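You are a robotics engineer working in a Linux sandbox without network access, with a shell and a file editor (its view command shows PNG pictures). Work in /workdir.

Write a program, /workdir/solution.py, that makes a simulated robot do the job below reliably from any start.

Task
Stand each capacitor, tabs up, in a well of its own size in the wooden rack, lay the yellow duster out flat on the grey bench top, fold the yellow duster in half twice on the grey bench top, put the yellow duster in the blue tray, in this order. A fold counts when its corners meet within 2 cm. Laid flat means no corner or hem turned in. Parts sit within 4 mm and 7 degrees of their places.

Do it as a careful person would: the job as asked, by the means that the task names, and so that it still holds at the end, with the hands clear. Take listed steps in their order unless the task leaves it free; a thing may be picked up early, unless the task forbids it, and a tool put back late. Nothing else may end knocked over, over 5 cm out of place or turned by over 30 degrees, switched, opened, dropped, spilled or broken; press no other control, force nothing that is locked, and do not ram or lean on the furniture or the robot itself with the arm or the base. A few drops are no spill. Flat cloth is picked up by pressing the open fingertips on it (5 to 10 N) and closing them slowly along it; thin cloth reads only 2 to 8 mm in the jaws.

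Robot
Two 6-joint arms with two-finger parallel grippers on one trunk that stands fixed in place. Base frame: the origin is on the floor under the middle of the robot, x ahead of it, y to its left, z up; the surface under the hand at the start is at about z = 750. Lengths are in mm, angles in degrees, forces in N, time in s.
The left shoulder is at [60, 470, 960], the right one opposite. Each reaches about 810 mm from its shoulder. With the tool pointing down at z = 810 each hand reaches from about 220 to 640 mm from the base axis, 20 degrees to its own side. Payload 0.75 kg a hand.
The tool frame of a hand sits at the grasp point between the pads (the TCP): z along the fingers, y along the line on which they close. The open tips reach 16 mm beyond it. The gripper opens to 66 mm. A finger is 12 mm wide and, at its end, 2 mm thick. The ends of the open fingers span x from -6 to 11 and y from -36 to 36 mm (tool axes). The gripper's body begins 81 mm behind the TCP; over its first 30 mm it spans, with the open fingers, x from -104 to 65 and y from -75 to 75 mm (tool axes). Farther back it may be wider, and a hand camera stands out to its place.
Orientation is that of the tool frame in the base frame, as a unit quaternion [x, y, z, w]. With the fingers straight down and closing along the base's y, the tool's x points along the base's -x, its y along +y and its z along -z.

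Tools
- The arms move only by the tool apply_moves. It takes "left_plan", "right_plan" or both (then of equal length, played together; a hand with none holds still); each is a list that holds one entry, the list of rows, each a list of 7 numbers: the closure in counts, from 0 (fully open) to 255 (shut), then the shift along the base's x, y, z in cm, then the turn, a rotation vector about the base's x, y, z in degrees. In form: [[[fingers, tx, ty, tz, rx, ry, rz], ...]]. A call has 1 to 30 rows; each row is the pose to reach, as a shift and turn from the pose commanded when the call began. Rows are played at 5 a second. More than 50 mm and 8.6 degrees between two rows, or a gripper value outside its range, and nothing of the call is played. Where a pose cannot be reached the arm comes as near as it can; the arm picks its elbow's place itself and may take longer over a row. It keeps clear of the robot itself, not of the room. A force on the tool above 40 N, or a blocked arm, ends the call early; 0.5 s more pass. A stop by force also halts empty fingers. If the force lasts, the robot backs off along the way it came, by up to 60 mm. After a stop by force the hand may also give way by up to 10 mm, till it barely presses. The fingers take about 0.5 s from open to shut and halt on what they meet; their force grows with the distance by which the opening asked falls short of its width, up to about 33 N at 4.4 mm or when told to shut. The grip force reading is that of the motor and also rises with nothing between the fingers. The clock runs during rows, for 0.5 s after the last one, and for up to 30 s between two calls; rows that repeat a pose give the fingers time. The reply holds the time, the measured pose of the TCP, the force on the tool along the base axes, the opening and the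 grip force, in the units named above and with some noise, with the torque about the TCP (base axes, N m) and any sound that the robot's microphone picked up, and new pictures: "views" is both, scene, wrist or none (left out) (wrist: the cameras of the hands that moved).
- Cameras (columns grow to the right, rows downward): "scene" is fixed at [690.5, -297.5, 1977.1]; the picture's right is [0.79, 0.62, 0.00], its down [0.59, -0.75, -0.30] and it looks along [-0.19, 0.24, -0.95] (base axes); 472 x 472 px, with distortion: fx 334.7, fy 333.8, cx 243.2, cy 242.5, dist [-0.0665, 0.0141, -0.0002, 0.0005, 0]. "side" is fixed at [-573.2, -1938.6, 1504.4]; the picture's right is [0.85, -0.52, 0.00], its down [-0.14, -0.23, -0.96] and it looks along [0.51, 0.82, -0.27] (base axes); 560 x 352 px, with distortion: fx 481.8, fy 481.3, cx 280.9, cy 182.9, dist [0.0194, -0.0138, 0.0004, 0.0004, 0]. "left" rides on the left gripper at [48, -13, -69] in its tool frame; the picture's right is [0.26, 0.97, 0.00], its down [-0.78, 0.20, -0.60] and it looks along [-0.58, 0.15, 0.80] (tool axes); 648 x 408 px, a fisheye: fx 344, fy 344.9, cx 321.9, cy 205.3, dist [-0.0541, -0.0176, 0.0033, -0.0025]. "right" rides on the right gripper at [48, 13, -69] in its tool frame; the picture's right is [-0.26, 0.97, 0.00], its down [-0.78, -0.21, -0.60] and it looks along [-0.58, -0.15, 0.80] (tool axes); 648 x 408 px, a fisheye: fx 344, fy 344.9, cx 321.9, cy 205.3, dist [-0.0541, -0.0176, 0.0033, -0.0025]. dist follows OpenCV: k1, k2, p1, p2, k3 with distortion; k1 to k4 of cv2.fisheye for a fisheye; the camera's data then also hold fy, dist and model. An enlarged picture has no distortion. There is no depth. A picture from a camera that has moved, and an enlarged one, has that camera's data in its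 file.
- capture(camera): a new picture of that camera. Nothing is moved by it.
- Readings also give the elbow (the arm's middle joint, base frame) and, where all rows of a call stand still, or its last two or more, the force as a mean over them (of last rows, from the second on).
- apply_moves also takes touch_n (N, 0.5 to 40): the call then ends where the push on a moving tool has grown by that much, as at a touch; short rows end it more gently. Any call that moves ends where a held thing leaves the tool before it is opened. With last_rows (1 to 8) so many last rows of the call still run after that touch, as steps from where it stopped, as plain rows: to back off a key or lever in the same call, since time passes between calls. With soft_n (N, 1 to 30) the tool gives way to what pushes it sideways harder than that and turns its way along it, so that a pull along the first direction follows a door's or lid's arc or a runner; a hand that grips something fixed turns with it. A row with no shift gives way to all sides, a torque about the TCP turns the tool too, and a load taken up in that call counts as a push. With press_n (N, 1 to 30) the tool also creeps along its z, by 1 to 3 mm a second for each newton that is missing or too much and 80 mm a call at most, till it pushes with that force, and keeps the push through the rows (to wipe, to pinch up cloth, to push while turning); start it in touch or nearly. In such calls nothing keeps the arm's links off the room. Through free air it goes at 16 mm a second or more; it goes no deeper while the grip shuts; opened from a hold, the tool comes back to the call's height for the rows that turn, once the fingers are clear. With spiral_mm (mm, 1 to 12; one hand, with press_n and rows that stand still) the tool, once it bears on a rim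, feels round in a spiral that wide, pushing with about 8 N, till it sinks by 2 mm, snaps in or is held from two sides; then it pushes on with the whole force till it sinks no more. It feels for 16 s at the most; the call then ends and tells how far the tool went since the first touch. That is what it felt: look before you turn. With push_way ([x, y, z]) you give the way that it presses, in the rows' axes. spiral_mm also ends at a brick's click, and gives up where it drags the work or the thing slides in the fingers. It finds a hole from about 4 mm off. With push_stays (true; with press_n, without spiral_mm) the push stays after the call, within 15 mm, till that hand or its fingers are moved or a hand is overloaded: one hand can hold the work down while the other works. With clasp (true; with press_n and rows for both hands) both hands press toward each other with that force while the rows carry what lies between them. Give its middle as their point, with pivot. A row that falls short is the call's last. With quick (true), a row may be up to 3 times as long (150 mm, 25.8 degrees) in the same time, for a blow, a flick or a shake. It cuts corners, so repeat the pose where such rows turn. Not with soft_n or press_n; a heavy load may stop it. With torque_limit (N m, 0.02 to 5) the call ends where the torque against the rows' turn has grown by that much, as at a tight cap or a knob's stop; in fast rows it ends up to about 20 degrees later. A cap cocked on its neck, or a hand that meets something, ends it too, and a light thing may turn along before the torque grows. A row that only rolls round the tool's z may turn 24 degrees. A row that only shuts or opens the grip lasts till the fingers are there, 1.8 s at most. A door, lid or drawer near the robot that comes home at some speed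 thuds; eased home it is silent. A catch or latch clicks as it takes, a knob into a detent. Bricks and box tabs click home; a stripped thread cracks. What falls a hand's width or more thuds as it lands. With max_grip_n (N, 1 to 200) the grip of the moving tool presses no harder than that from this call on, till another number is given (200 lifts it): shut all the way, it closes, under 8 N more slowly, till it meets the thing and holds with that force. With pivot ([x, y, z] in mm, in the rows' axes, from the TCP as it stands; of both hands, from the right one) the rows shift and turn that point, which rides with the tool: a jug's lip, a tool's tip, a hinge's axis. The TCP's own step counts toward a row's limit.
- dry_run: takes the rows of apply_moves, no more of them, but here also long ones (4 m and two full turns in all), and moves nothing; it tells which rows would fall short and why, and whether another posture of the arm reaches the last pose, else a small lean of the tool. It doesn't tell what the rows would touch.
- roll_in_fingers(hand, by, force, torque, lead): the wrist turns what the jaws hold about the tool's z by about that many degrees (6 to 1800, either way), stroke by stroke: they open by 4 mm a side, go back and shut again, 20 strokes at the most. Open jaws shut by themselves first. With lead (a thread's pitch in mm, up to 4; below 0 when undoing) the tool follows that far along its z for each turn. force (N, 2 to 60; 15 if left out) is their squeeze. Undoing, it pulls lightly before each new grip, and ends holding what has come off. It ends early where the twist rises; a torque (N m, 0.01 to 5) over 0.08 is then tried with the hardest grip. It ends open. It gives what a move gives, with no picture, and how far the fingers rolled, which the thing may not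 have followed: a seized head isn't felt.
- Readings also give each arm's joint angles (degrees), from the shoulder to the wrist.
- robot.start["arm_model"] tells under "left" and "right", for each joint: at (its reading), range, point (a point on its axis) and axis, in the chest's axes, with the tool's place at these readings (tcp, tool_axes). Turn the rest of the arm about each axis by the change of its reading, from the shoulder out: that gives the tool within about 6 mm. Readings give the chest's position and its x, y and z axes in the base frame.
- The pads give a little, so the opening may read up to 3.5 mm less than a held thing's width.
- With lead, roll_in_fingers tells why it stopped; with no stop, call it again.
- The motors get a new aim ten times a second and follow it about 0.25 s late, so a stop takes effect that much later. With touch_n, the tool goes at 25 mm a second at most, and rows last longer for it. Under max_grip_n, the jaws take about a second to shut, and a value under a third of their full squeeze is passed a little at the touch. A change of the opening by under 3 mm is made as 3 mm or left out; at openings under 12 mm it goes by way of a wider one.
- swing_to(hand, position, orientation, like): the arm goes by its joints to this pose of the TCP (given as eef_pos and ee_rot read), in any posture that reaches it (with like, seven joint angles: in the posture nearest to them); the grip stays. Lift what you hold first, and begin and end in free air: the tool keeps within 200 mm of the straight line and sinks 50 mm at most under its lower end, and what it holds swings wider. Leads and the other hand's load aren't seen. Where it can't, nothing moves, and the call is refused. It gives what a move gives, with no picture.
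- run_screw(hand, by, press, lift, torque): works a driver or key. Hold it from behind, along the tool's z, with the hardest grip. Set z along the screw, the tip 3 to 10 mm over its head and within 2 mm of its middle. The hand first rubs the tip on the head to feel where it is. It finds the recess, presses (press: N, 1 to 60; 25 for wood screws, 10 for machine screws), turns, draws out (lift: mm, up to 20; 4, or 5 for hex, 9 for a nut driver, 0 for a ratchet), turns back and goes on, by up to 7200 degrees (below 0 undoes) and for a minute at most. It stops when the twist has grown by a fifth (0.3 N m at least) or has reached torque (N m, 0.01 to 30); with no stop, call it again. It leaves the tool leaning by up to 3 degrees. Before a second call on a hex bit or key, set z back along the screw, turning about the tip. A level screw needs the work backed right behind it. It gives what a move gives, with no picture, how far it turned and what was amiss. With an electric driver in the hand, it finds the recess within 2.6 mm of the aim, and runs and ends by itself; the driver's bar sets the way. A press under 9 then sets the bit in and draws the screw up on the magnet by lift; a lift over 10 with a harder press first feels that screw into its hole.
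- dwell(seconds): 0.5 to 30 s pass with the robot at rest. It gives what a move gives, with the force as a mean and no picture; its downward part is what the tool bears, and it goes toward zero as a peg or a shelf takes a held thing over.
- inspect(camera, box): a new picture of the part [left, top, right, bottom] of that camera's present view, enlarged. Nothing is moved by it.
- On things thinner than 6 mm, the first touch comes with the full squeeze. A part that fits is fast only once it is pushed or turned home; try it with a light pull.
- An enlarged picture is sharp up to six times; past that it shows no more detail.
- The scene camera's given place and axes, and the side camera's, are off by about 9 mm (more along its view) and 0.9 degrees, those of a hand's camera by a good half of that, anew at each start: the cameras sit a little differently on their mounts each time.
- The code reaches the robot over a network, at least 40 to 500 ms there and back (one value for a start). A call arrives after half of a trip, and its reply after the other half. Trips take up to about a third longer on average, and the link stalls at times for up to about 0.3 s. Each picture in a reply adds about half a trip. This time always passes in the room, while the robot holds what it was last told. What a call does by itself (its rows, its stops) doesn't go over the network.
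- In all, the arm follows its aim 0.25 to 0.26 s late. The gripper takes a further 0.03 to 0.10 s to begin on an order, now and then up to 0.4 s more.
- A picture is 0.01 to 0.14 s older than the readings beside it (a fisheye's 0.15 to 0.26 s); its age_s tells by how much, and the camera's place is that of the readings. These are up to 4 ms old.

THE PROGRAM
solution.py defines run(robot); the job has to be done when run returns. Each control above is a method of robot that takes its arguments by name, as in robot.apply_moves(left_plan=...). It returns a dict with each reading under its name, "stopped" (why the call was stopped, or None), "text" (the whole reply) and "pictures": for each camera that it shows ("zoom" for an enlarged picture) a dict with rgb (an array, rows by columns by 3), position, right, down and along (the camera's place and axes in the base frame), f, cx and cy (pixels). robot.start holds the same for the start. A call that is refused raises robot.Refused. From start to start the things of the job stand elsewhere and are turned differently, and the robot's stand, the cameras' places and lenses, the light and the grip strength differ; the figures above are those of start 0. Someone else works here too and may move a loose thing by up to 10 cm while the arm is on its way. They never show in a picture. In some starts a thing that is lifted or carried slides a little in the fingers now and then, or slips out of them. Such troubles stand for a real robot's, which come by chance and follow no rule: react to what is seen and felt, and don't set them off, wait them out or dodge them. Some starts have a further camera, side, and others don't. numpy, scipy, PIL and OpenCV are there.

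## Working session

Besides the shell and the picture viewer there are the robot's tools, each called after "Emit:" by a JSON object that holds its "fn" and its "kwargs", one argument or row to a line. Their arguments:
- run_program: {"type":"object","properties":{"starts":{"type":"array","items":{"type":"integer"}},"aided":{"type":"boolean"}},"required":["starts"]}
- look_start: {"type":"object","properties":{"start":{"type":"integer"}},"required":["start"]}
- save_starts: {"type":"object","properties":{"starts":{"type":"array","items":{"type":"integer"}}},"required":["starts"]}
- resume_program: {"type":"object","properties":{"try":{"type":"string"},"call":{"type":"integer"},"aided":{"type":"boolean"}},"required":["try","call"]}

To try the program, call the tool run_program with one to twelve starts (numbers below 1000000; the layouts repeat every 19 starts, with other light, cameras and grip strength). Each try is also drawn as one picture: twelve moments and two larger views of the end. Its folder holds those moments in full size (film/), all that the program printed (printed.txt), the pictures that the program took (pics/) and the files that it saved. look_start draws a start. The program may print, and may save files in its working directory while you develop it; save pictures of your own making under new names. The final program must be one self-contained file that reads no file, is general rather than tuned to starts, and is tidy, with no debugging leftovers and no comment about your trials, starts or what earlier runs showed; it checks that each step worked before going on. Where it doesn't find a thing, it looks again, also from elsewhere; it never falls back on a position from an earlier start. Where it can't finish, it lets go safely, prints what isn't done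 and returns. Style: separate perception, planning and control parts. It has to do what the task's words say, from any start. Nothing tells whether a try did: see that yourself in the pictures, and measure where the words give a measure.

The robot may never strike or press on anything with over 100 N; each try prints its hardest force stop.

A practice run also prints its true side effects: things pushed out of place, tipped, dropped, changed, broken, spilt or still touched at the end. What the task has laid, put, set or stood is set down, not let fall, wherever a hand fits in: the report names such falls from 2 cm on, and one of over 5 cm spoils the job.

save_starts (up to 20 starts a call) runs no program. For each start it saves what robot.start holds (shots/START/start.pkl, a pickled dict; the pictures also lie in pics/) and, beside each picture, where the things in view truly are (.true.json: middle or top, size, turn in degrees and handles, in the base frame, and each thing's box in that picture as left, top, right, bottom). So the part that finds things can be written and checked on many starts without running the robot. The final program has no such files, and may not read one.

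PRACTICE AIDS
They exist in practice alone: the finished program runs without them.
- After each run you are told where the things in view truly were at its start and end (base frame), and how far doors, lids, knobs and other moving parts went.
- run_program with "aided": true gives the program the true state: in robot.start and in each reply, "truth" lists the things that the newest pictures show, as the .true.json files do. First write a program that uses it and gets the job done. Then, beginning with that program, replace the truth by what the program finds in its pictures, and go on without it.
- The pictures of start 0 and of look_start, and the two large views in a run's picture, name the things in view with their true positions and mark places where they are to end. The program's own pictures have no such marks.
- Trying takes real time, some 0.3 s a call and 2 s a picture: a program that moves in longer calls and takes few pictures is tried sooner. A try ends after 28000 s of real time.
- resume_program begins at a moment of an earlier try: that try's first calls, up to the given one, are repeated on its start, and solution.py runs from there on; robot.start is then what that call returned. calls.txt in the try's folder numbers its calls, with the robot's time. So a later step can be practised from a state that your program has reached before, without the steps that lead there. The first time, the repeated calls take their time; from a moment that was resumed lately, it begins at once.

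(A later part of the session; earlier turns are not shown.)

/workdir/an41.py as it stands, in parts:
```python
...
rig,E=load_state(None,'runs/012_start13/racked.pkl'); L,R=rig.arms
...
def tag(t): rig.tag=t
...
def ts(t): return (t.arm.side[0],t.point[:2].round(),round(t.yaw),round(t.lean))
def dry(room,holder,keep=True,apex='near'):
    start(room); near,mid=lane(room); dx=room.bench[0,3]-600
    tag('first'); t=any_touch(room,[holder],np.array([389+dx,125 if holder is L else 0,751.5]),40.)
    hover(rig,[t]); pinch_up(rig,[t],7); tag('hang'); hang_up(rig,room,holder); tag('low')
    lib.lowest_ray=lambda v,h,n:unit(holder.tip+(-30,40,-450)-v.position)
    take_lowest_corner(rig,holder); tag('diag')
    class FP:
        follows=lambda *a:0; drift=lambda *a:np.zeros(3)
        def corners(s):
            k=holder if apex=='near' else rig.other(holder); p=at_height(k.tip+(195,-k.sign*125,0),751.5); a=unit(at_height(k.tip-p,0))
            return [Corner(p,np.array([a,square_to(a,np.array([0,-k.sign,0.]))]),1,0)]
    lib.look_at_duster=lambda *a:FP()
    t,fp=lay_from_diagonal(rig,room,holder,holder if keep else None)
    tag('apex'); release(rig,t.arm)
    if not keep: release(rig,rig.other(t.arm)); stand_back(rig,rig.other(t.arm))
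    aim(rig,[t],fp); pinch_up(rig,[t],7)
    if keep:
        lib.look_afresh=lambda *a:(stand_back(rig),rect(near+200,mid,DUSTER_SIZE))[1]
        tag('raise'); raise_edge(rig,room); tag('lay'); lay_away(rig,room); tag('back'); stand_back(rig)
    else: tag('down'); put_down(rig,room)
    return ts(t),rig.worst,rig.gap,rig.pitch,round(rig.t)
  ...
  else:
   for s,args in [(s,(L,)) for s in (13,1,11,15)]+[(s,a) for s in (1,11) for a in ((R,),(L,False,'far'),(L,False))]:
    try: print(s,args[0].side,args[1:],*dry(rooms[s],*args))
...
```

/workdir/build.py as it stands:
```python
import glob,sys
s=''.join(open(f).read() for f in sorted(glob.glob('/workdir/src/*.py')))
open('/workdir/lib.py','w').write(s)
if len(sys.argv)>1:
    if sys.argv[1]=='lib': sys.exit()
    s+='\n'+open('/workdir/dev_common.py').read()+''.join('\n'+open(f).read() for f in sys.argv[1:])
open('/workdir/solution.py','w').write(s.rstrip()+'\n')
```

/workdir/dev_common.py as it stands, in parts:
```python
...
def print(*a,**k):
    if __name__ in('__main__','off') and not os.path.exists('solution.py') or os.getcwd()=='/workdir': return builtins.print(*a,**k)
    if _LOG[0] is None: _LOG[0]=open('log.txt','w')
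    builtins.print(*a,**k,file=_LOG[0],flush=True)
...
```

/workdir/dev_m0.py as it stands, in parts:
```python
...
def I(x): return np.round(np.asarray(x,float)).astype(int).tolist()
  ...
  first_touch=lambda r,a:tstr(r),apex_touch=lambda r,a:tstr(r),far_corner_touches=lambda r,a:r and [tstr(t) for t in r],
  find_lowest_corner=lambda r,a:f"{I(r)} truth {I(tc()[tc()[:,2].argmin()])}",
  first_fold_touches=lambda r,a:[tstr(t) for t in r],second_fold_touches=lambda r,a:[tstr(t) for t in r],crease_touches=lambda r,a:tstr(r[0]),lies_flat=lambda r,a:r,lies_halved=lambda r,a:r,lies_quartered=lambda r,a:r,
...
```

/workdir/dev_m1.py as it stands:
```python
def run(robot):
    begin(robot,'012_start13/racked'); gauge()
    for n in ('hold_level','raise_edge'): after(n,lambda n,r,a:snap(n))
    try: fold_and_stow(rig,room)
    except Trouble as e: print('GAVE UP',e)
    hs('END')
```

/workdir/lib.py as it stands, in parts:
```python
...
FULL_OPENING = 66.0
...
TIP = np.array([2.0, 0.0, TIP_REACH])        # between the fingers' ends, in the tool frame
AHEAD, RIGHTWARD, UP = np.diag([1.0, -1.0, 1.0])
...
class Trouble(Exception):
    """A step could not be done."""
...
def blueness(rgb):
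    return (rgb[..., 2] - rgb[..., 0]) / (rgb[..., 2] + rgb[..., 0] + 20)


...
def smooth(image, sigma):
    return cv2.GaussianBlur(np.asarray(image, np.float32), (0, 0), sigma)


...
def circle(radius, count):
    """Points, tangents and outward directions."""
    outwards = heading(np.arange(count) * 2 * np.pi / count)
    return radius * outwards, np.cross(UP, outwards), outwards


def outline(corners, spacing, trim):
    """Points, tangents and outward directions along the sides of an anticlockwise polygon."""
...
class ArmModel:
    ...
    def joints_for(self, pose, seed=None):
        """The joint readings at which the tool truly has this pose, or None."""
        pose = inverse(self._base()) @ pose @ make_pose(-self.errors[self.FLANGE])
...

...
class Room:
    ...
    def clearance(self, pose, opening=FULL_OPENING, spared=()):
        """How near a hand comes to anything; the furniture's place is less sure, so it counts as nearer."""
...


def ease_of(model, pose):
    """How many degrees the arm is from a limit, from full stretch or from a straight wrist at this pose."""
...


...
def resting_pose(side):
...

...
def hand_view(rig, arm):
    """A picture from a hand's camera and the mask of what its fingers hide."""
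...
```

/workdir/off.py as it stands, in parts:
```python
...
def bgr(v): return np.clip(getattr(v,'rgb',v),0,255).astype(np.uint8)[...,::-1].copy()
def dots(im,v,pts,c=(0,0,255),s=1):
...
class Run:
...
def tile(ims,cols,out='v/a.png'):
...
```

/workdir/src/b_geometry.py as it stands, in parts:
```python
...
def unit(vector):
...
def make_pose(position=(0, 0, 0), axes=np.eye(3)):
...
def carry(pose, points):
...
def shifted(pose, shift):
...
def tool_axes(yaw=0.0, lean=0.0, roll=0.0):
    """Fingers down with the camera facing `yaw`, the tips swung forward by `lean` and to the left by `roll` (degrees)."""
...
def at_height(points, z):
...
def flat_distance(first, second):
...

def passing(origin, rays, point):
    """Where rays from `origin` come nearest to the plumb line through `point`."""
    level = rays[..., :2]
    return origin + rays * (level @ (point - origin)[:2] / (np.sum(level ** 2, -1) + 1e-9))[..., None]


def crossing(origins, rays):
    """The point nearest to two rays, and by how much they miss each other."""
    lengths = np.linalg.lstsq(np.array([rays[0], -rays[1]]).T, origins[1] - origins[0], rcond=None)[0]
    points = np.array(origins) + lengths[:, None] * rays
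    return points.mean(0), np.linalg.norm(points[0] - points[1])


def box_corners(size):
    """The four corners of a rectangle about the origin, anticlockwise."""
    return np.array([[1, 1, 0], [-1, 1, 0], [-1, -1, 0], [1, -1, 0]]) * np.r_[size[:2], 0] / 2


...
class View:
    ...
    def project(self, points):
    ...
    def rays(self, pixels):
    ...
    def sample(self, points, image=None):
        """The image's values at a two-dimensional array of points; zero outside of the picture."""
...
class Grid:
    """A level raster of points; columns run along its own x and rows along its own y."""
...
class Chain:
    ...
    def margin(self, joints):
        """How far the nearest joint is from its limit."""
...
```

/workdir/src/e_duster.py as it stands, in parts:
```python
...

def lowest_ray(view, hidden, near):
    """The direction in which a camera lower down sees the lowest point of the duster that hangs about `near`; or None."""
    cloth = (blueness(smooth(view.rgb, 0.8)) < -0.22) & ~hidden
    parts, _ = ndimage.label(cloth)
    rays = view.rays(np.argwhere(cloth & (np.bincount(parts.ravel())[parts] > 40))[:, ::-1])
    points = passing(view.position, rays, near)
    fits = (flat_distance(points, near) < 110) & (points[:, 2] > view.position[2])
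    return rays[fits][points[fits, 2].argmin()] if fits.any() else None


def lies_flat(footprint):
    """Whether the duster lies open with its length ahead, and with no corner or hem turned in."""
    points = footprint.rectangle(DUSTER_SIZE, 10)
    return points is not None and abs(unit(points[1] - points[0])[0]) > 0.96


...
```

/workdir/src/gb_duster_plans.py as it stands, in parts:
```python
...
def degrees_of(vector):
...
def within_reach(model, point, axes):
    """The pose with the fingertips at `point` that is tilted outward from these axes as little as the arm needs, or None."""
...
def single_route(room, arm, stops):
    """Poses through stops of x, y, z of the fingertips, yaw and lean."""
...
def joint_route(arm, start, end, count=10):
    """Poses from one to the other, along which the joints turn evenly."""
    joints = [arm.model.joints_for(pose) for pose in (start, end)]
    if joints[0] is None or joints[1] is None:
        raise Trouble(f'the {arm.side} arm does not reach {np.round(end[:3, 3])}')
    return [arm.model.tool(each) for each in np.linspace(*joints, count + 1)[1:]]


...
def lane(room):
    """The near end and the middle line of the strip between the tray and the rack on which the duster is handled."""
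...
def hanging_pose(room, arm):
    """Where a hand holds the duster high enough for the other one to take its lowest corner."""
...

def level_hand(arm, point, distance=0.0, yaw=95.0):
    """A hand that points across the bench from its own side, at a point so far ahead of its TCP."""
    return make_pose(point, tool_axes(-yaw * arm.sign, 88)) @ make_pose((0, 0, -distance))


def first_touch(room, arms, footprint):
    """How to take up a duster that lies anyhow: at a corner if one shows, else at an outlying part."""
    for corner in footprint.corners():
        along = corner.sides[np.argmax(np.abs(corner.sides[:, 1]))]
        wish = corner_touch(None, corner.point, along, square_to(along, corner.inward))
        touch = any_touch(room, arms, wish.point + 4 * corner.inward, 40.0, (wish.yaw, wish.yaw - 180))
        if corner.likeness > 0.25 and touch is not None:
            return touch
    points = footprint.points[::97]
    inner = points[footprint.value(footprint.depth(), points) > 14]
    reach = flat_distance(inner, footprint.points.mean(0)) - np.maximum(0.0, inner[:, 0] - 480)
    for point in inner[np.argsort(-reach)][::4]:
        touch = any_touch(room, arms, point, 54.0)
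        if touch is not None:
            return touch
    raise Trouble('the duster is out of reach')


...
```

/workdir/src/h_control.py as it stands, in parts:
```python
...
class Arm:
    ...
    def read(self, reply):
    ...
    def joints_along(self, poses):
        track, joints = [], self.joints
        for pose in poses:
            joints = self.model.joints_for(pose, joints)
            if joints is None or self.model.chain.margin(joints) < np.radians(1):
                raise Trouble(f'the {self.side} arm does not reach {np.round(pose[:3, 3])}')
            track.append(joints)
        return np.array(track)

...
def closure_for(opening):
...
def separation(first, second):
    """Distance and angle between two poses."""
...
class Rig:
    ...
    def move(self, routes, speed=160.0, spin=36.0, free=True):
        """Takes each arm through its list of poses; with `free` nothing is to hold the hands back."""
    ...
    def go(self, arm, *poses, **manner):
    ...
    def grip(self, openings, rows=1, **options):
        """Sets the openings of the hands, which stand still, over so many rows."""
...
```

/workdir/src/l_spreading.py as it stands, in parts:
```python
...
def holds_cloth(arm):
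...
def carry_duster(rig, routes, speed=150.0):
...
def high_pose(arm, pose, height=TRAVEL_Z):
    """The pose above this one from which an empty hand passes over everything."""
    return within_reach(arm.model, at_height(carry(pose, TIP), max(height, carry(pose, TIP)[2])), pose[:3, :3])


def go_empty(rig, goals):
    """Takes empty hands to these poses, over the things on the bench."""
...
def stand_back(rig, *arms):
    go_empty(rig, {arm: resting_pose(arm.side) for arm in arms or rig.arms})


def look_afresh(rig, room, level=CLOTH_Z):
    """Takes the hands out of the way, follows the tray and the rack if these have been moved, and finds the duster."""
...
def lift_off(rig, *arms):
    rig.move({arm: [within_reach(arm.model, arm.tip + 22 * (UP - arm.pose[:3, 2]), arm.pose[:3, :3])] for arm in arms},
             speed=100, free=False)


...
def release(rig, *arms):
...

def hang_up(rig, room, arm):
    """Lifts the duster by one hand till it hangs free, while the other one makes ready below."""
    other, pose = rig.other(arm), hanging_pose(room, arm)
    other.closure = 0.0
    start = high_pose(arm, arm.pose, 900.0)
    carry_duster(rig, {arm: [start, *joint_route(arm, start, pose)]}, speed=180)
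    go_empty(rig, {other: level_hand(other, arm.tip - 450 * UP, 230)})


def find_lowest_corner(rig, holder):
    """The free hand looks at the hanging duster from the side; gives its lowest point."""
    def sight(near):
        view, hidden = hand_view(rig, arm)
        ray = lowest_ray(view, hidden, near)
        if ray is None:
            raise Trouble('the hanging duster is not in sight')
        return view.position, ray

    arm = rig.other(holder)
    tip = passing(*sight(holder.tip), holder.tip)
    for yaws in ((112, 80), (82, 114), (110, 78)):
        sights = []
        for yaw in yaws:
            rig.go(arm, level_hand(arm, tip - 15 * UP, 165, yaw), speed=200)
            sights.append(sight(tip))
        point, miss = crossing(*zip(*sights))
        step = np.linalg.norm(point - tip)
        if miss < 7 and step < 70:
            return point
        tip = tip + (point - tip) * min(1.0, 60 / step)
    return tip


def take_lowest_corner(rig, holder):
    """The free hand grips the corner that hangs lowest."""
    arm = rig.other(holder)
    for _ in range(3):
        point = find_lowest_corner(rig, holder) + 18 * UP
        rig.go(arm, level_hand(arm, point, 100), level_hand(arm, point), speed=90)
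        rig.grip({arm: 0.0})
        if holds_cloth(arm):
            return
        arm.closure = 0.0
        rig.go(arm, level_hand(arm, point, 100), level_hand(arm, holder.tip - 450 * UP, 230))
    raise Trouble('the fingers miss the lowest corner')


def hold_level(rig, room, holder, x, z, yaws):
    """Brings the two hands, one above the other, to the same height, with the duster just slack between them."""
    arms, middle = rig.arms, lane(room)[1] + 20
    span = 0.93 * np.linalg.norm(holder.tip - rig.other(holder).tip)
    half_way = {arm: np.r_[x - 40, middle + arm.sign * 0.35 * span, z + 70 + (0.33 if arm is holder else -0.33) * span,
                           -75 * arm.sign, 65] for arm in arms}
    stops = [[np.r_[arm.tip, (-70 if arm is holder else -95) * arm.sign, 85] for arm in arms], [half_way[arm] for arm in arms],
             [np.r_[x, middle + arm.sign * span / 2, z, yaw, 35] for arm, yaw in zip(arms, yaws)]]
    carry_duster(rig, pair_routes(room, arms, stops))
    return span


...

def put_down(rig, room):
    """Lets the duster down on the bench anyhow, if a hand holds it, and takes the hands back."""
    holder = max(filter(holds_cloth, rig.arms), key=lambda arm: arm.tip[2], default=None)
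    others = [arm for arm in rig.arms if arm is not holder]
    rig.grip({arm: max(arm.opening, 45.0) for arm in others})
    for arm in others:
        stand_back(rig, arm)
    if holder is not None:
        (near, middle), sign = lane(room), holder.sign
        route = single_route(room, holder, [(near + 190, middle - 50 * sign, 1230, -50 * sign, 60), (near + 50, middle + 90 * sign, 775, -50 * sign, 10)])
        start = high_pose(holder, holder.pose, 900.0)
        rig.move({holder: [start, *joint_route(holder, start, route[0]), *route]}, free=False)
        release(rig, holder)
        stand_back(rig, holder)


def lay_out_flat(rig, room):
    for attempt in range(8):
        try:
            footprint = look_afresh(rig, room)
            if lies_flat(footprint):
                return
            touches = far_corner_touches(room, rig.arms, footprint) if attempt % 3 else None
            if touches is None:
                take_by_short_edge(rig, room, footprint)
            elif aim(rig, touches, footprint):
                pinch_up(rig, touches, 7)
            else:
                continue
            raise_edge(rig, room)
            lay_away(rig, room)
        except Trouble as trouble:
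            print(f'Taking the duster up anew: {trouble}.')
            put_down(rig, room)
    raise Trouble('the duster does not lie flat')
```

View /workdir/v/a.png

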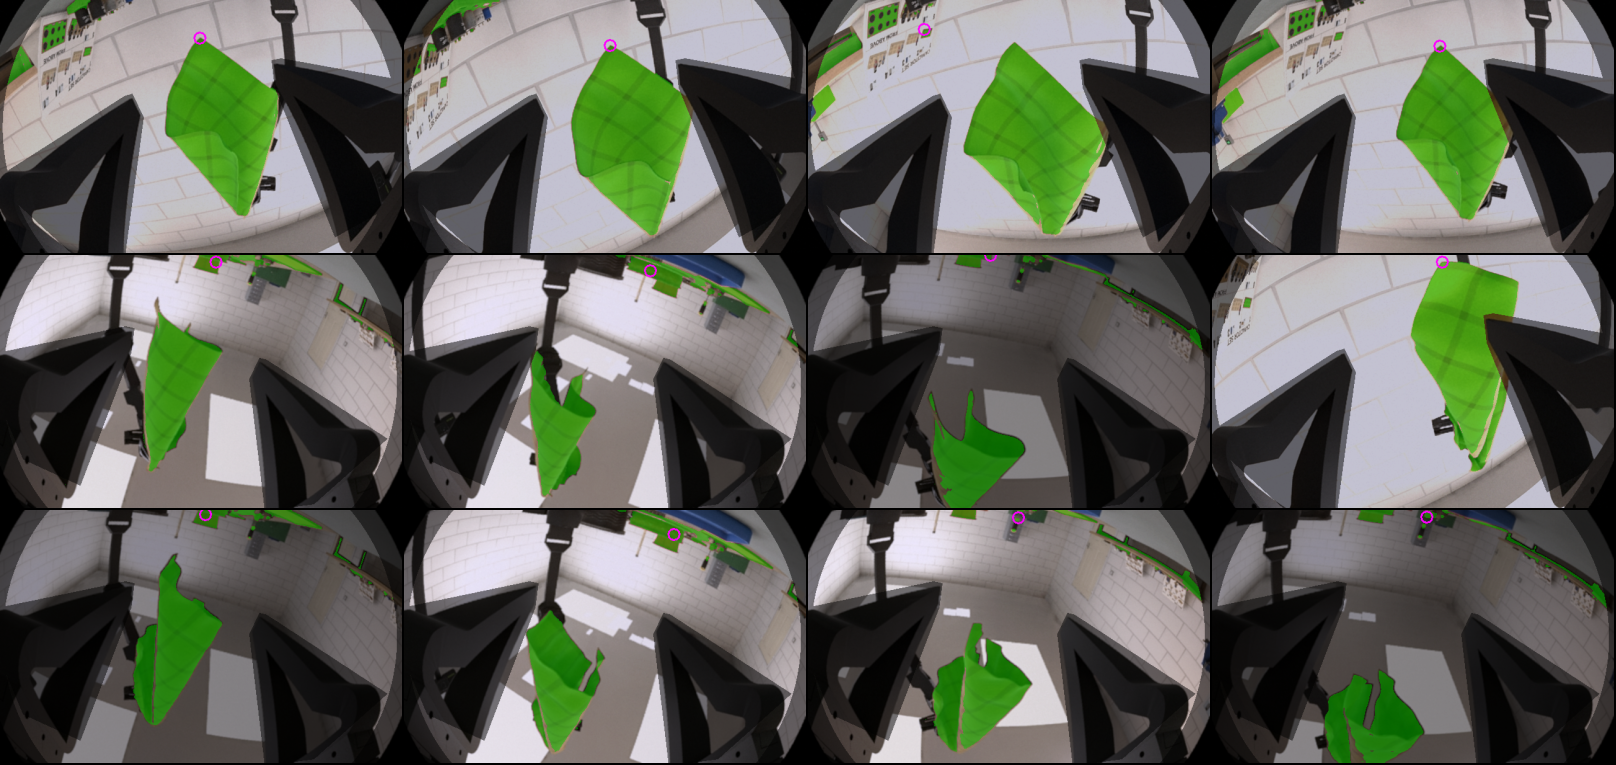

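```bash
cd /workdir && python3 - <<'EOF'
def sub(path, old, new):
    s=open(path).read(); assert s.count(old)==1, (path, old, s.count(old)); open(path,'w').write(s.replace(old,new))
def between(path,a,b,new):
    s=open(path).read(); i=s.index(a); j=s.index(b,i) if b else len(s); open(path,'w').write(s[:i]+new+s[j:])
between('src/e_duster.py','def lowest_ray','def lies_flat','''def hanging_points(pictures, top):
    """Points that fill the lower part of the duster that hangs from `top`, as pictures from several sides show it."""
    level = Grid(make_pose(top), (240, 240), 3.0).points
    points = np.vstack([level - drop * UP for drop in np.arange(510.0, 170.0, -3.0)])
    shown, denied = np.zeros(points.shape[:2]), np.zeros(points.shape[:2], bool)
    for view, hidden in pictures:
        warmth = -blueness(smooth(view.rgb, 0.8))
        cloth = cv2.dilate((warmth > np.clip(np.median(warmth), -0.05, 0.08) + 0.16).astype(np.uint8), np.ones((5, 5)))
        seen = view.sample(points, ~hidden) > 0.5
        shown, denied = shown + seen, denied | (seen & (view.sample(points, cloth) < 0.5))
    parts, count = ndimage.label(((shown >= 2) & ~denied).reshape(-1, *level.shape[:2]), np.ones((3, 3, 3)))
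    if count == 0:
        raise Trouble('the hanging duster is not in sight')
    return points[(parts == np.bincount(parts[parts > 0]).argmax()).reshape(shown.shape)]


''')
between('src/b_geometry.py','def passing','def box_corners','')
between('src/gb_duster_plans.py','def level_hand','def first_touch','''LOWEST_LEVEL_Z = 925.0                       # a level hand at this height has its camera above the capacitors
LEVEL_YAWS = (95.0, 122.0, 66.0)


def level_hand(arm, point, distance=0.0, yaw=LEVEL_YAWS[0]):
    """A hand that points across the bench from its own side, at a point so far ahead of its TCP."""
    return make_pose(at_height(point, max(point[2], LOWEST_LEVEL_Z)), tool_axes(-yaw * arm.sign, 88)) @ make_pose((0, 0, -distance))


def workable(room, arm, *poses):
    return all(ease_of(arm.model, pose) > 4 and room.clearance(pose) > 4 for pose in poses)


def side_views(room, arm, point):
    """Poses from which a level hand sees `point` from different sides."""
    poses = []
    for yaw in sorted(LEVEL_YAWS):
        ways = itertools.product(np.linspace(yaw, LEVEL_YAWS[0], 6), (175, 150))
        poses += [next((pose for pose in (level_hand(arm, point, far, way) for way, far in ways) if workable(room, arm, pose)), None)]
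    return [pose for pose in poses if pose is not None]


def lowest_point(points):
    return points[points[:, 2] < points[:, 2].min() + 2].mean(0)


def lowest_grips(room, arm, points):
    """Where and with which yaw a level hand can grip the lowest end of what hangs; the narrowest way comes first."""
    tip, grips = lowest_point(points), []
    band = points[np.abs(points[:, 2] - max(tip[2] + 20, LOWEST_LEVEL_Z)) < 5]
    middle = band[flat_distance(band, band[flat_distance(band, tip).argmin()]) < 18].mean(0)
    for yaw in np.linspace(min(LEVEL_YAWS), max(LEVEL_YAWS), 5):
        across = level_hand(arm, middle, 0, yaw)[:3, 1]
        aside = (band[flat_distance(band, middle) < 50] - middle) @ across
        point = middle + across * (np.ptp(aside) < 58) * (aside.min() + aside.max()) / 2
        if workable(room, arm, level_hand(arm, point, 100, yaw), level_hand(arm, point, -5, yaw)):
            grips.append((max(np.ptp(aside), 35.0) + 0.1 * abs(yaw - LEVEL_YAWS[0]), point, yaw))
    return [grip[1:] for grip in sorted(grips, key=lambda grip: grip[0])]


''')
l='src/l_spreading.py'
between(l,'def hang_up','def hold_level','''def hang_up(rig, room, arm):
    """Lifts the duster by one hand till it hangs free, while the other one makes ready below."""
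    other, pose = rig.other(arm), hanging_pose(room, arm)
    other.closure = 0.0
    start = high_pose(arm, arm.pose, 900.0)
    carry_duster(rig, {arm: [start, *joint_route(arm, start, pose)]}, speed=180)
    go_empty(rig, {other: side_views(room, other, arm.tip - 440 * UP)[0]})


def look_at_hang(rig, room, holder):
    """The free hand looks at the hanging duster from several sides, about level with its lowest end; gives its points."""
    arm, tip = rig.other(holder), holder.tip - 440 * UP
    for _ in range(2):
        pictures, poses = [], side_views(room, arm, tip)
        for pose in min((poses, poses[::-1]), key=lambda order: separation(order[0], arm.pose)[1]):
            rig.go(arm, pose, speed=200, spin=45)
            pictures.append(hand_view(rig, arm))
        points = hanging_points(pictures, holder.tip)
        tip, former = lowest_point(points), tip
        if tip[2] < former[2] + 50:
            break
    return points


def take_lowest_corner(rig, room, holder):
    """The free hand grips the corner that hangs lowest; after a miss it comes from another side."""
    arm, tried = rig.other(holder), []
    for _ in range(3):
        grips = lowest_grips(room, arm, look_at_hang(rig, room, holder))
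        if not grips:
            break
        point, yaw = min(grips, key=lambda grip: any(abs(grip[1] - former) < 20 for former in tried))
        rig.go(arm, level_hand(arm, point, 100, yaw), speed=200, spin=45)
        rig.go(arm, level_hand(arm, point, -5, yaw), speed=90)
        rig.grip({arm: 0.0})
        if holds_cloth(arm):
            return
        arm.closure = 0.0
        tried.append(yaw)
        rig.go(arm, level_hand(arm, point, 130, yaw))
    raise Trouble('the fingers miss the lowest corner')


''')
sub(l,'take_lowest_corner(rig, holder)\n        if','take_lowest_corner(rig, room, holder)\n        if')
sub(l,'[np.r_[arm.tip, (-70 if arm is holder else -95) * arm.sign, 85] for arm in arms]','[np.r_[arm.tip, degrees_of(arm.pose[:3, 2]), 85] for arm in arms]')
sub(l,'''    return within_reach(arm.model, at_height(carry(pose, TIP), max(height, carry(pose, TIP)[2])), pose[:3, :3])
''','''    tip = carry(pose, TIP)
    high = within_reach(arm.model, at_height(tip, max(height, tip[2])), pose[:3, :3])
    return pose if high is None else high
''')
sub(l,'''    rig.move({arm: [within_reach(arm.model, arm.tip + 22 * (UP - arm.pose[:3, 2]), arm.pose[:3, :3])] for arm in arms},
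             speed=100, free=False)
''','''    rig.move({arm: [high_pose(arm, shifted(arm.pose, 22 * (UP - arm.pose[:3, 2])), 0.0)] for arm in arms}, speed=100, free=False)
''')
sub('src/gb_duster_plans.py','''    joints = [arm.model.joints_for(pose) for pose in (start, end)]
''','''    joints = [arm.model.joints_for(start, arm.joints), arm.model.joints_for(end)]
''')
sub('src/gb_duster_plans.py','"""Poses from one to the other, along which the joints turn evenly."""','"""Poses from one near the present pose to another, along which the joints turn evenly."""')
sub('src/h_control.py','''        track, joints = [], self.joints
''','''        track, joints = [], self.joints
        least = min(np.radians(1), self.model.chain.margin(joints) - np.radians(0.5))
''')
sub('src/h_control.py','self.model.chain.margin(joints) < np.radians(1):','self.model.chain.margin(joints) < least:')
between(l,'def put_down','def lay_out_flat','''def put_down(rig, room):
    """Lets the duster down on the bench anyhow, if a hand holds it."""
    holder = max(filter(holds_cloth, rig.arms), key=lambda arm: arm.tip[2], default=None)
    if holder is not None:
        other, (near, middle), sign = rig.other(holder), lane(room), holder.sign
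        rig.grip({other: FULL_OPENING})
        stand_back(rig, other)
        route = single_route(room, holder, [(near + 240, middle - 70 * sign, 1220, -50 * sign, 60),
                                            (near + 45, middle + 100 * sign, 775, -50 * sign, 10)])
        start = high_pose(holder, holder.pose, 900.0)
        rig.move({holder: [start, *joint_route(holder, start, route[0]), *route]}, free=False)
        release(rig, holder)


''')
sub(l,'''        try:
            footprint = look_afresh(rig, room)
            if lies_flat''','''        try:
            put_down(rig, room)
            footprint = look_afresh(rig, room)
            if lies_flat''')
sub(l,'''            print(f'Taking the duster up anew: {trouble}.')
            put_down(rig, room)
''','''            print(f'Taking the duster up anew: {trouble}.')
''')
sub(l,'''    go_empty(rig, {arm: resting_pose(arm.side) for arm in arms or rig.arms})
''','''    for arm in arms or rig.arms:
        arm.closure = min(arm.closure, closure_for(30))
    go_empty(rig, {arm: resting_pose(arm.side) for arm in arms or rig.arms})
''')
sub('src/m_folding.py','''            put_down(rig, room)
''','')
sub('dev_m0.py',"find_lowest_corner=lambda r,a:f\"{I(r)} truth","lowest_grips=lambda r,a:[(I(p),y) for p,y in r],hanging_points=lambda r,a:f\"{I(lowest_point(r))} truth")
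EOF
python3 build.py lib; cat > an60.py <<'EOF'
from off import *
import time
r=Run('079_start13',frm='012_start13'); L,R=r.rig.arms; room=r.room
ims=[]
for fs,top,tr in (('324 326 328',(397,34,1376),(404,31,943)),('394 396 398',(396,-13,1375),(346,0,954)),('441 443 445',(395,35,1381),(345,24,979)),('510 512 514',(389,-19,1385),(350,-40,1007)),('543 545 547',(393,34,1380),(435,-43,1021)),('599 601 603',(393,34,1381),(475,16,1088)),('642 644 646',(396,35,1381),(380,0,1001)),('664 666 668',(393,-16,1380),(379,49,941))):
    vs=[r.view(glob.glob(f'runs/079_start13/pics/{f}_*.png')[0]) for f in fs.split()]
    t=time.time(); pts=hanging_points([(v,v.hidden) for v in vs],np.array(top,float)); arm=getattr(r.rig,vs[0].side)
    g=lowest_grips(room,arm,pts)
    print(fs,lowest_point(pts),tr,len(pts),round(time.time()-t,1),[(p.round().tolist(),y) for p,y in g[:2]],len(g))
    v=vs[2]; im=bgr(v); dots(im,v,lowest_point(pts)[None],(255,0,255)); 
    for q,c in ((lowest_point(pts),(255,0,255)),(g[0][0],(255,0,0))): cv2.circle(im,tuple(v.project(q).astype(int).tolist()),6,c,2)
    ims.append(cv2.resize(im,None,fx=.55,fy=.55,interpolation=cv2.INTER_AREA))
tile(ims,4)
for a in (L,R):
  for p in ((395,20,930),(345,0,960),(450,-40,1020),(470,20,1090),(395,20,1150)):
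    print(a.side,p,[(round(degrees_of(q[:3,2])),round(ease_of(a.model,q))) for q in side_views(room,a,np.array(p,float))],[round(ease_of(a.model,level_hand(a,np.array(p,float),-5,y))) for y in (66,94,122)])
EOF
python3 an60.py
```

```text
324 326 328 [395. -84. 938.] (404, 31, 943) 262339 0.3 [([396.0, -79.0, 959.0], np.float64(80.0)), ([399.0, -78.0, 959.0], np.float64(94.0))] 5
394 396 398 [ 367.5  105.5  934. ] (346, 0, 954) 103641 0.3 [([388.0, 95.0, 955.0], np.float64(108.0)), ([382.0, 98.0, 955.0], np.float64(94.0))] 5
441 443 445 [363.5 -17.5 973. ] (345, 24, 979) 93183 0.2 [([378.0, -12.0, 994.0], np.float64(94.0)), ([384.0, -8.0, 994.0], np.float64(108.0))] 5
510 512 514 [ 372.5   99.5  959. ] (350, -40, 1007) 135573 0.3 [([373.0, 92.0, 980.0], np.float64(94.0)), ([374.0, 91.0, 980.0], np.float64(108.0))] 5
543 545 547 [ 429.    -48.29 1020.  ] (435, -43, 1021) 118387 0.3 [([426.0, -46.0, 1041.0], np.float64(80.0)), ([426.0, -46.0, 1041.0], np.float64(94.0))] 5
599 601 603 [  456.75     1.    1090.  ] (475, 16, 1088) 49293 0.3 [([442.0, 3.0, 1111.0], np.float64(66.0)), ([436.0, 3.0, 1111.0], np.float64(80.0))] 4
642 644 646 [ 379.44  -13.44 1000.  ] (380, 0, 1001) 164898 0.3 [([378.0, -13.0, 1021.0], np.float64(94.0)), ([378.0, -13.0, 1021.0], np.float64(80.0))] 5
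664 666 668 [ 383.33   98.67  933.  ] (379, 49, 941) 113639 0.3 [([383.0, 93.0, 954.0], np.float64(94.0)), ([386.0, 92.0, 954.0], np.float64(108.0))] 5
left (395, 20, 930) [(-72, 7), (-95, 29), (-122, 14)] [6, 32, 18]
left (345, 0, 960) [(-72, 8), (-95, 28), (-122, 24)] [2, 30, 27]
left (450, -40, 1020) [(-66, 20), (-95, 42), (-117, 11)] [22, 29, -1]
left (470, 20, 1090) [(-66, 42), (-95, 41), (-117, 12)] [29, 38, 8]
left (395, 20, 1150) [(-66, 33), (-95, 43), (-122, 17)] [20, 53, 34]
right (395, 20, 930) [(72, 7), (95, 30), (122, 12)] [6, 29, 15]
right (345, 0, 960) [(72, 8), (95, 28), (122, 25)] [2, 30, 28]
right (450, -40, 1020) [(66, 26), (95, 40), (122, 9)] [24, 38, 20]
right (470, 20, 1090) [(66, 39), (95, 46), (111, 22)] [23, 34, -1]
right (395, 20, 1150) [(66, 25), (95, 49), (122, 19)] [14, 48, 28]
```

View /workdir/v/a.png

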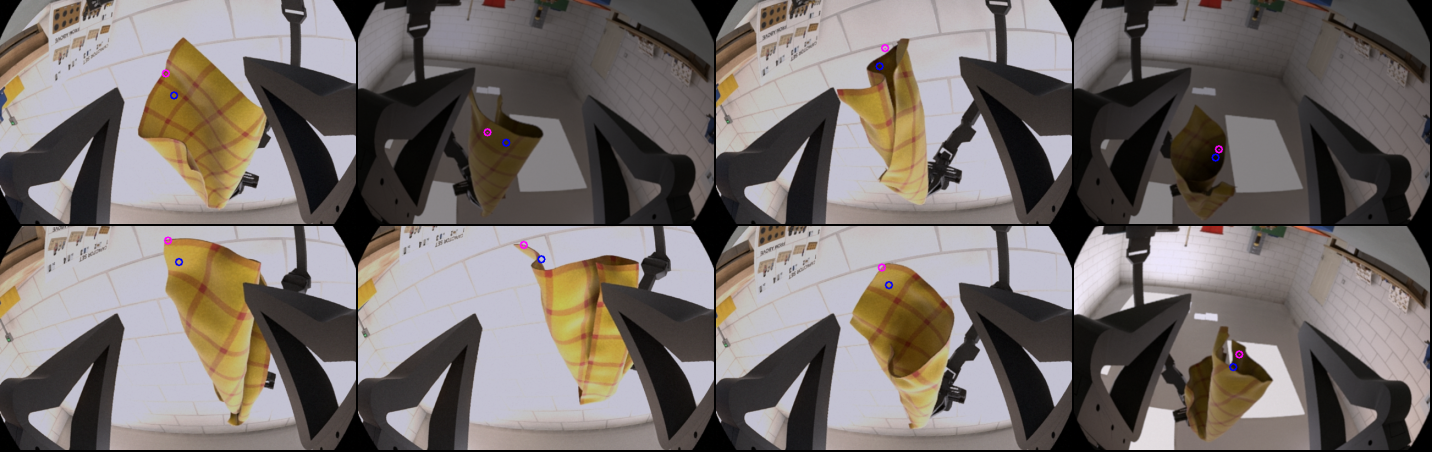

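```bash
cd /workdir && cat > ed.py <<'EOF'
def sub(path, old, new):
    s=open(path).read(); assert s.count(old)==1, (path, old, s.count(old)); open(path,'w').write(s.replace(old,new))
def between(path,a,b,new):
    s=open(path).read(); i=s.index(a); j=s.index(b,i) if b else len(s); open(path,'w').write(s[:i]+new+s[j:])
EOF
python3 - <<'EOF'
from ed import *
between('src/e_duster.py','def hanging_points','def lies_flat','''class Silhouette:
    """The duster that hangs from `top`, as a camera beside its lower end sees it."""

    def __init__(self, view, hidden, top):
        warmth = -blueness(smooth(view.rgb, 0.8))
        parts, _ = ndimage.label((warmth > np.clip(np.median(warmth), -0.05, 0.08) + 0.16) & ~hidden)
        self.origin, self.rays = view.position, view.rays(np.argwhere(parts)[:, ::-1])
        self.way = unit(at_height(top - self.origin, 0.0))
        self.left = np.cross(UP, self.way)
        aside, up = self._passing(top)
        labels, below = parts[parts > 0], (np.abs(aside) < 90) & (up > -400) & (up < 0)
        if below.sum() < 200:
            raise Trouble('the hanging duster is not in sight')
        self.rays = self.rays[labels == np.bincount(labels[below]).argmax()]

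    def _passing(self, point):
        """How far to the left of `point`, and how far above it, each ray passes."""
        spots = self.origin - point + self.rays * (self.way @ (point - self.origin) / np.maximum(self.rays @ self.way, 0.05))[:, None]
        return spots @ self.left, spots[:, 2]

    def tips(self, near):
        """The rays to the few lowest tips of the outline."""
        aside, up = self._passing(near)
        order = np.argsort(up)
        rim = order[np.unique(np.round(aside[order] / 3), return_index=True)[1]]
        tips = rim[up[rim] == ndimage.minimum_filter1d(up[rim], 9)]
        return self.rays[tips[np.argsort(up[tips])[:4]]]

    def section(self, point):
        """How far to the left of `point` the nearest part at its height begins and ends."""
        aside, up = self._passing(point)
        aside = np.sort(aside[np.abs(up) < np.abs(up).min() + 5])
        run = min(np.split(aside, np.flatnonzero(np.diff(aside) > 4) + 1), key=lambda run: np.abs(run).min())
        return run[[0, -1]]


def lowest_tip(silhouettes, top):
    """The lowest point on which several silhouettes agree."""
    origins = np.array([each.origin for each in silhouettes])
    tips = [crossing(origins, np.array(rays)) for rays in itertools.product(*(each.tips(top) for each in silhouettes))]
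    return min(tips, key=lambda tip: tip[0][2] + 8 * max(0.0, tip[1] - 3) + 2 * max(0.0, flat_distance(tip[0], top) - 110))[0]


def place_above_tip(silhouettes, tip, height):
    """A point of the hanging duster at this height, as near to its lowest tip as there is room for the fingers."""
    point, sides, asides = at_height(tip, height), np.array([each.left for each in silhouettes]), []
    for each in silhouettes:
        ends = each.section(point)
        asides.append(np.clip(np.clip(0, *ends) + np.array([-18, 18]), *ends).mean())
    return point + np.linalg.solve(sides.T @ sides + 0.1 * np.eye(3), sides.T @ asides)


''')
sub('src/b_geometry.py','def box_corners','''def crossing(origins, rays):
    """The point nearest to several rays, and by how much the worst one misses it."""
    across = np.eye(3) - rays[:, :, None] * rays[:, None]
    point = np.linalg.solve(across.sum(0) + 1e-9 * np.eye(3), np.einsum('nij,nj->i', across, origins))
    return point, np.linalg.norm(np.einsum('nij,nj->ni', across, point - origins), axis=1).max()


def box_corners''')
between('src/gb_duster_plans.py','def lowest_point','def first_touch','''def lowest_grips(room, arm, silhouettes, tip):
    """Where and with which yaw a level hand can grip the lowest tip of the duster; the narrowest way comes first."""
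    middle, grips = place_above_tip(silhouettes, tip, max(tip[2] + 19, LOWEST_LEVEL_Z)), []
    for silhouette in silhouettes:
        ends = silhouette.section(middle)
        point = middle + (np.ptp(ends) < 58) * ends.mean() * silhouette.left
        for yaw in np.linspace(abs(degrees_of(middle - silhouette.origin)), LEVEL_YAWS[0], 5):
            if workable(room, arm, level_hand(arm, point, 100, yaw), level_hand(arm, point, -5, yaw)):
                grips.append((max(np.ptp(ends), 35.0) + 0.1 * abs(yaw - LEVEL_YAWS[0]), point, yaw))
                break
    return [grip[1:] for grip in sorted(grips, key=lambda grip: grip[0])]


''')
l='src/l_spreading.py'
between(l,'def look_at_hang','def take_lowest_corner','''def look_at_hang(rig, room, holder):
    """The free hand looks at the hanging duster from several sides; gives its silhouettes and its lowest tip."""
    arm, tip = rig.other(holder), holder.tip - 430 * UP
    for _ in range(2):
        silhouettes, poses = [], side_views(room, arm, tip)
        for pose in min((poses, poses[::-1]), key=lambda order: separation(order[0], arm.pose)[1]):
            rig.go(arm, pose, speed=200, spin=45)
            silhouettes.append(Silhouette(*hand_view(rig, arm), holder.tip))
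        tip, former = lowest_tip(silhouettes, holder.tip), tip
        if tip[2] < former[2] + 60:
            break
    return silhouettes, tip


''')
sub(l,'lowest_grips(room, arm, look_at_hang(rig, room, holder))','lowest_grips(room, arm, *look_at_hang(rig, room, holder))')
sub(l,'arm.tip - 440 * UP)[0]','arm.tip - 430 * UP)[0]')
sub('src/gb_duster_plans.py','''    return [pose for pose in poses if pose is not None]
''','''    poses = [pose for pose in poses if pose is not None]
    if len(poses) < 2:
        raise Trouble(f'the {arm.side} hand cannot look round the hanging duster')
    return poses
''')
sub('dev_m0.py',"hanging_points=lambda r,a:f\"{I(lowest_point(r))} truth","lowest_tip=lambda r,a:f\"{I(r)} truth")
sub('an60.py',"pts=hanging_points([(v,v.hidden) for v in vs],np.array(top,float));","top=np.array(top,float); S=[Silhouette(v,v.hidden,top) for v in vs]; tip=lowest_tip(S,top);")
s=open('an60.py').read().replace('lowest_point(pts)','tip').replace('len(pts),','[x.section(tip+19*UP).round().tolist() for x in S],').replace('room,arm,pts','room,arm,S,tip').replace('(p.round().tolist(),y)','(p.round().tolist(),round(y))'); s=s[:s.index('for a in (L,R)')]; open('an60.py','w').write(s)
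EOF
python3 build.py lib; python3 an60.py
```

```text
324 326 328 [ 403.38   29.54  941.22] (404, 31, 943) [[-29.0, 21.0], [-26.0, 24.0], [-25.0, 18.0]] 0.1 [([407.0, 29.0, 960.0], 77), ([407.0, 30.0, 960.0], 92)] 3
394 396 398 [346.57  -0.52 963.08] (346, 0, 954) [[3.0, 20.0], [-7.0, 12.0], [2.0, 12.0]] 0.1 [([356.0, 5.0, 982.0], 91), ([362.0, 4.0, 982.0], 100)] 3
441 443 445 [ 355.06   35.55  978.94] (345, 24, 979) [[-49.0, 10.0], [-48.0, 13.0], [-54.0, 3.0]] 0.1 [([378.0, 23.0, 998.0], 77), ([359.0, 30.0, 998.0], 99)] 3
510 512 514 [ 349.08  -41.46 1008.38] (350, -40, 1007) [[-12.0, 24.0], [-14.0, 19.0], [-6.0, 34.0]] 0.1 [([356.0, -38.0, 1027.0], 99), ([354.0, -38.0, 1027.0], 117)] 3
543 545 547 [ 430.06  -38.8  1020.33] (435, -43, 1021) [[-17.0, 71.0], [-21.0, 60.0], [-9.0, 54.0]] 0.1 [([428.0, -36.0, 1039.0], 77), ([428.0, -36.0, 1039.0], 119)] 3
599 601 603 [  364.95    24.15  1123.59] (475, 16, 1088) [[-29.0, 40.0], [-104.0, 45.0], [-96.0, 40.0]] 0.1 [([365.0, 24.0, 1143.0], 98), ([365.0, 24.0, 1143.0], 98)] 3
642 644 646 [  377.34     1.44  1000.  ] (380, 0, 1001) [[-42.0, 29.0], [-39.0, 22.0], [-34.0, 31.0]] 0.1 [([377.0, 1.0, 1019.0], 110), ([377.0, 1.0, 1019.0], 74)] 3
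664 666 668 [ 377.67   38.57  944.12] (379, 49, 941) [[-11.0, 10.0], [-16.0, 24.0], [-8.0, 5.0]] 0.1 [([377.0, 36.0, 963.0], 97), ([377.0, 36.0, 963.0], 80)] 3
```

View /workdir/v/a.png

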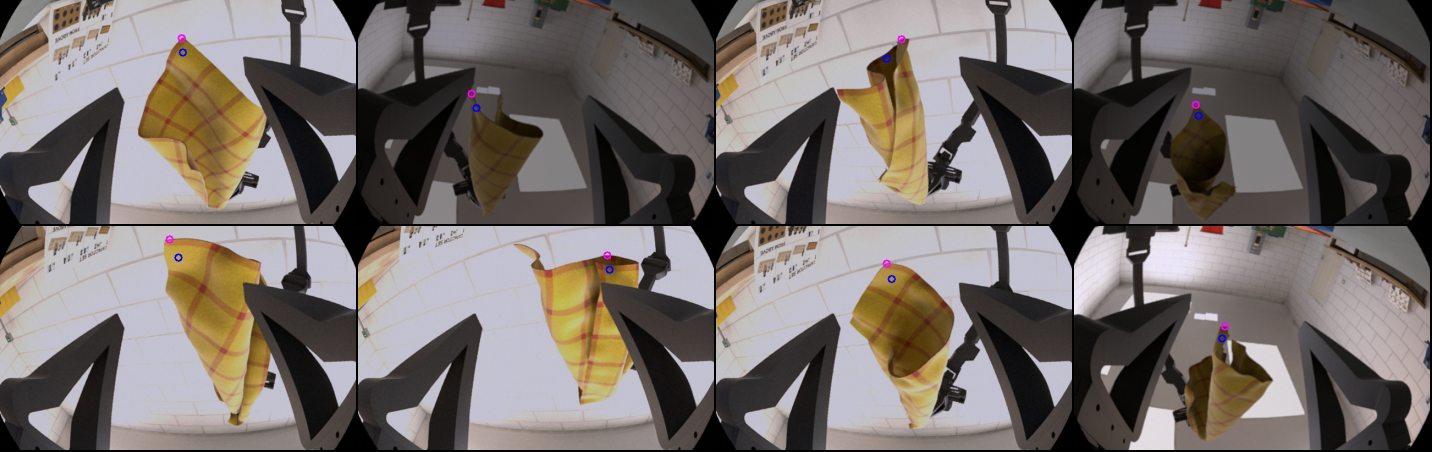

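```bash
cd /workdir && python3 - <<'EOF'
from ed import *
sub('an41.py','''    lib.lowest_ray=lambda v,h,n:unit(holder.tip+(-30,40,-450)-v.position)
    take_lowest_corner(rig,holder); tag('diag')''','''    class Sil:
        def __init__(s,v,h,top): s.origin=v.position; s.left=np.cross(UP,unit(at_height(top-s.origin,0))); s.p=top+(20,10,-462)
        def tips(s,n): return unit(s.p-s.origin)[None]
        def section(s,p): return np.array([-1,1])*(20+PICK*s.left[1]*30)
    lib.Silhouette=Sil
    take_lowest_corner(rig,room,holder); print('   yaw',round(degrees_of(rig.other(holder).pose[:3,2])),end=' '); tag('diag')''')
sub('an41.py','def dry(room,holder,keep=True,apex=\'near\'):','def dry(room,holder,keep=True,apex=\'near\',PICK=1):')
sub('an41.py',"(L,False,'far'),(L,False))]","(L,False,'far',-1),(L,False),(R,True,'near',-1))]")
open('dev_m0.py','a').write('''
class Stop(BaseException): pass
_print=print; NT=[0,2]
def print(*a,**k):
    _print(*a,**k)
    if str(a[0]).startswith(('Taking','Laying')):
        NT[0]+=1
        if NT[0]>=NT[1]: raise Stop()
''')
sub('dev_m1.py',"    except Trouble as e: print('GAVE UP',e)","    except (Trouble,Stop) as e: print('GAVE UP',e)")
EOF
(time python3 an41.py) 2>&1 | sed 's/array//g; s/np.float64//g' | cut -c1-260
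```

```text
   yaw 114 13 left () ('r', ([ 441.,   92.]), 57, 32) (-2, 'lay', 'right', ([624., -96., 764.])) (42, 'lay') (25, 'lay', 'left') 102
   yaw 114 1 left () ('r', ([ 441.,   92.]), 57, 32) (-2, 'lay', 'right', ([626., -96., 761.])) (41, 'lay') (25, 'lay', 'left') 102
   yaw 114 11 left () ('r', ([ 417.,   92.]), 57, 26) (3, 'lay', 'right', ([613., -96., 764.])) (43, 'lay') (25, 'lay', 'left') 101
   yaw 114 15 left () ('r', ([ 441.,   92.]), 57, 32) (-2, 'lay', 'right', ([624., -96., 764.])) (42, 'lay') (25, 'lay', 'left') 102
   yaw -116 1 right () ('l', ([441., -56.]), -57, 23) (-2, 'lay', 'right', ([626., -96., 761.])) (41, 'lay') (25, 'lay', 'left') 103
   yaw 69 1 left (False, 'far', -1) ('l', ([441., -56.]), -57, 23) (9, 'diag', 'right', ([ 293., -175.,  782.])) (209, 'diag') (31, 'diag', 'left') 72
   yaw 114 1 left (False,) ('r', ([ 441.,  122.]), 57, 41) (9, 'diag', 'right', ([ 293., -175.,  782.])) (209, 'apex') (23, 'apex', 'right') 72
   yaw -67 1 right (True, 'near', -1) ('l', ([441., -56.]), -57, 23) (-2, 'lay', 'right', ([626., -96., 761.])) (41, 'lay') (25, 'lay', 'left') 104
   yaw -116 11 right () ('l', ([417., -56.]), -57, 20) (3, 'lay', 'right', ([613., -96., 764.])) (43, 'lay') (25, 'lay', 'left') 102
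   yaw 69 11 left (False, 'far', -1) ('l', ([417., -56.]), -57, 20) (7, 'diag', 'right', ([ 256., -175.,  787.])) (209, 'diag') (30, 'diag', 'left') 72
   yaw 114 11 left (False,) ('r', ([ 417.,  122.]), 57, 38) (7, 'diag', 'right', ([ 256., -175.,  787.])) (209, 'diag') (26, 'apex', 'right') 72
   yaw -67 11 right (True, 'near', -1) ('l', ([417., -56.]), -57, 20) (3, 'lay', 'right', ([613., -96., 764.])) (43, 'lay') (25, 'lay', 'left') 103

real	0m23.278s
user	0m23.387s
sys	0m0.084s
```

```bash
cd /workdir && python3 build.py dev_m0.py dev_m1.py && python3 -m pyflakes lib.py 2>/dev/null | head
```

```text
(no output)
```

Emit:
{"fn": "resume_program", "kwargs": {
  "try": "012_start13",
  "call": 267,
  "aided": true
}}

```text
start 13: the program ran to its end; ended at 1171 s after 350 calls; force stops 0; side effects: none; picture: runs/080_start13/film.png
truly, at the start (base frame, mm): wooden capacitor rack middle [621.0, 366.0, 764.0], turned -72.0 degrees; blue capacitor middle [427.0, 353.0, 782.0], turned -123.0 degrees; blue capacitor middle [353.0, 551.0, 782.0], turned -109.0 degrees; white capacitor middle [352.0, 221.0, 785.0], turned -55.0 degrees; white capacitor middle [349.0, 462.0, 785.0], turned -62.0 degrees; silver capacitor middle [417.0, 456.0, 789.0], turned -81.0 degrees; silver capacitor middle [478.0, 445.0, 789.0], turned -80.0 degrees; black capacitor middle [476.0, 505.0, 793.0], turned -93.0 degrees; black capacitor middle [310.0, 282.0, 793.0], turned -96.0 degrees; yellow duster middle [431.0, 66.0, 768.0], its own corners [[517.0, 90.0, 751.0], [569.0, 37.0, 763.0], [298.0, 75.0, 752.0], [399.0, 164.0, 751.0]], 26% lying open; grey bench top top [600.0, 115.0, 750.0], turned 90.0 degrees; duster tray top [450.0, -250.0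, 754.0], turned -90.0 degrees; blue tray middle [450.0, -250.0, 765.0], turned -90.0 degrees
truly, at the end (base frame, mm): wooden capacitor rack middle [622.0, 366.0, 764.0], turned -72.0 degrees; blue capacitor middle [630.0, 461.0, 790.0], turned -113.0 degrees; blue capacitor middle [575.0, 443.0, 790.0], turned -139.0 degrees; white capacitor middle [592.0, 392.0, 793.0], turned -25.0 degrees; white capacitor middle [647.0, 409.0, 793.0], turned -52.0 degrees; silver capacitor middle [608.0, 337.0, 797.0], turned -89.0 degrees; silver capacitor middle [664.0, 354.0, 797.0], turned -111.0 degrees; black capacitor middle [682.0, 296.0, 801.0], turned -73.0 degrees; black capacitor middle [627.0, 278.0, 801.0], turned -117.0 degrees; yellow duster middle [371.0, 169.0, 764.0], its own corners [[279.0, 308.0, 751.0], [371.0, 331.0, 761.0], [319.0, 27.0, 754.0], [343.0, 52.0, 762.0]], 34% lying open; grey bench top top [600.0, 115.0, 750.0], turned 90.0 degrees; duster tray top [448.0, -251.0, 754.0], turned -90.0 degrees; blue tray middle [448.0, -251.0, 765.0], turned -90.0 degrees
```

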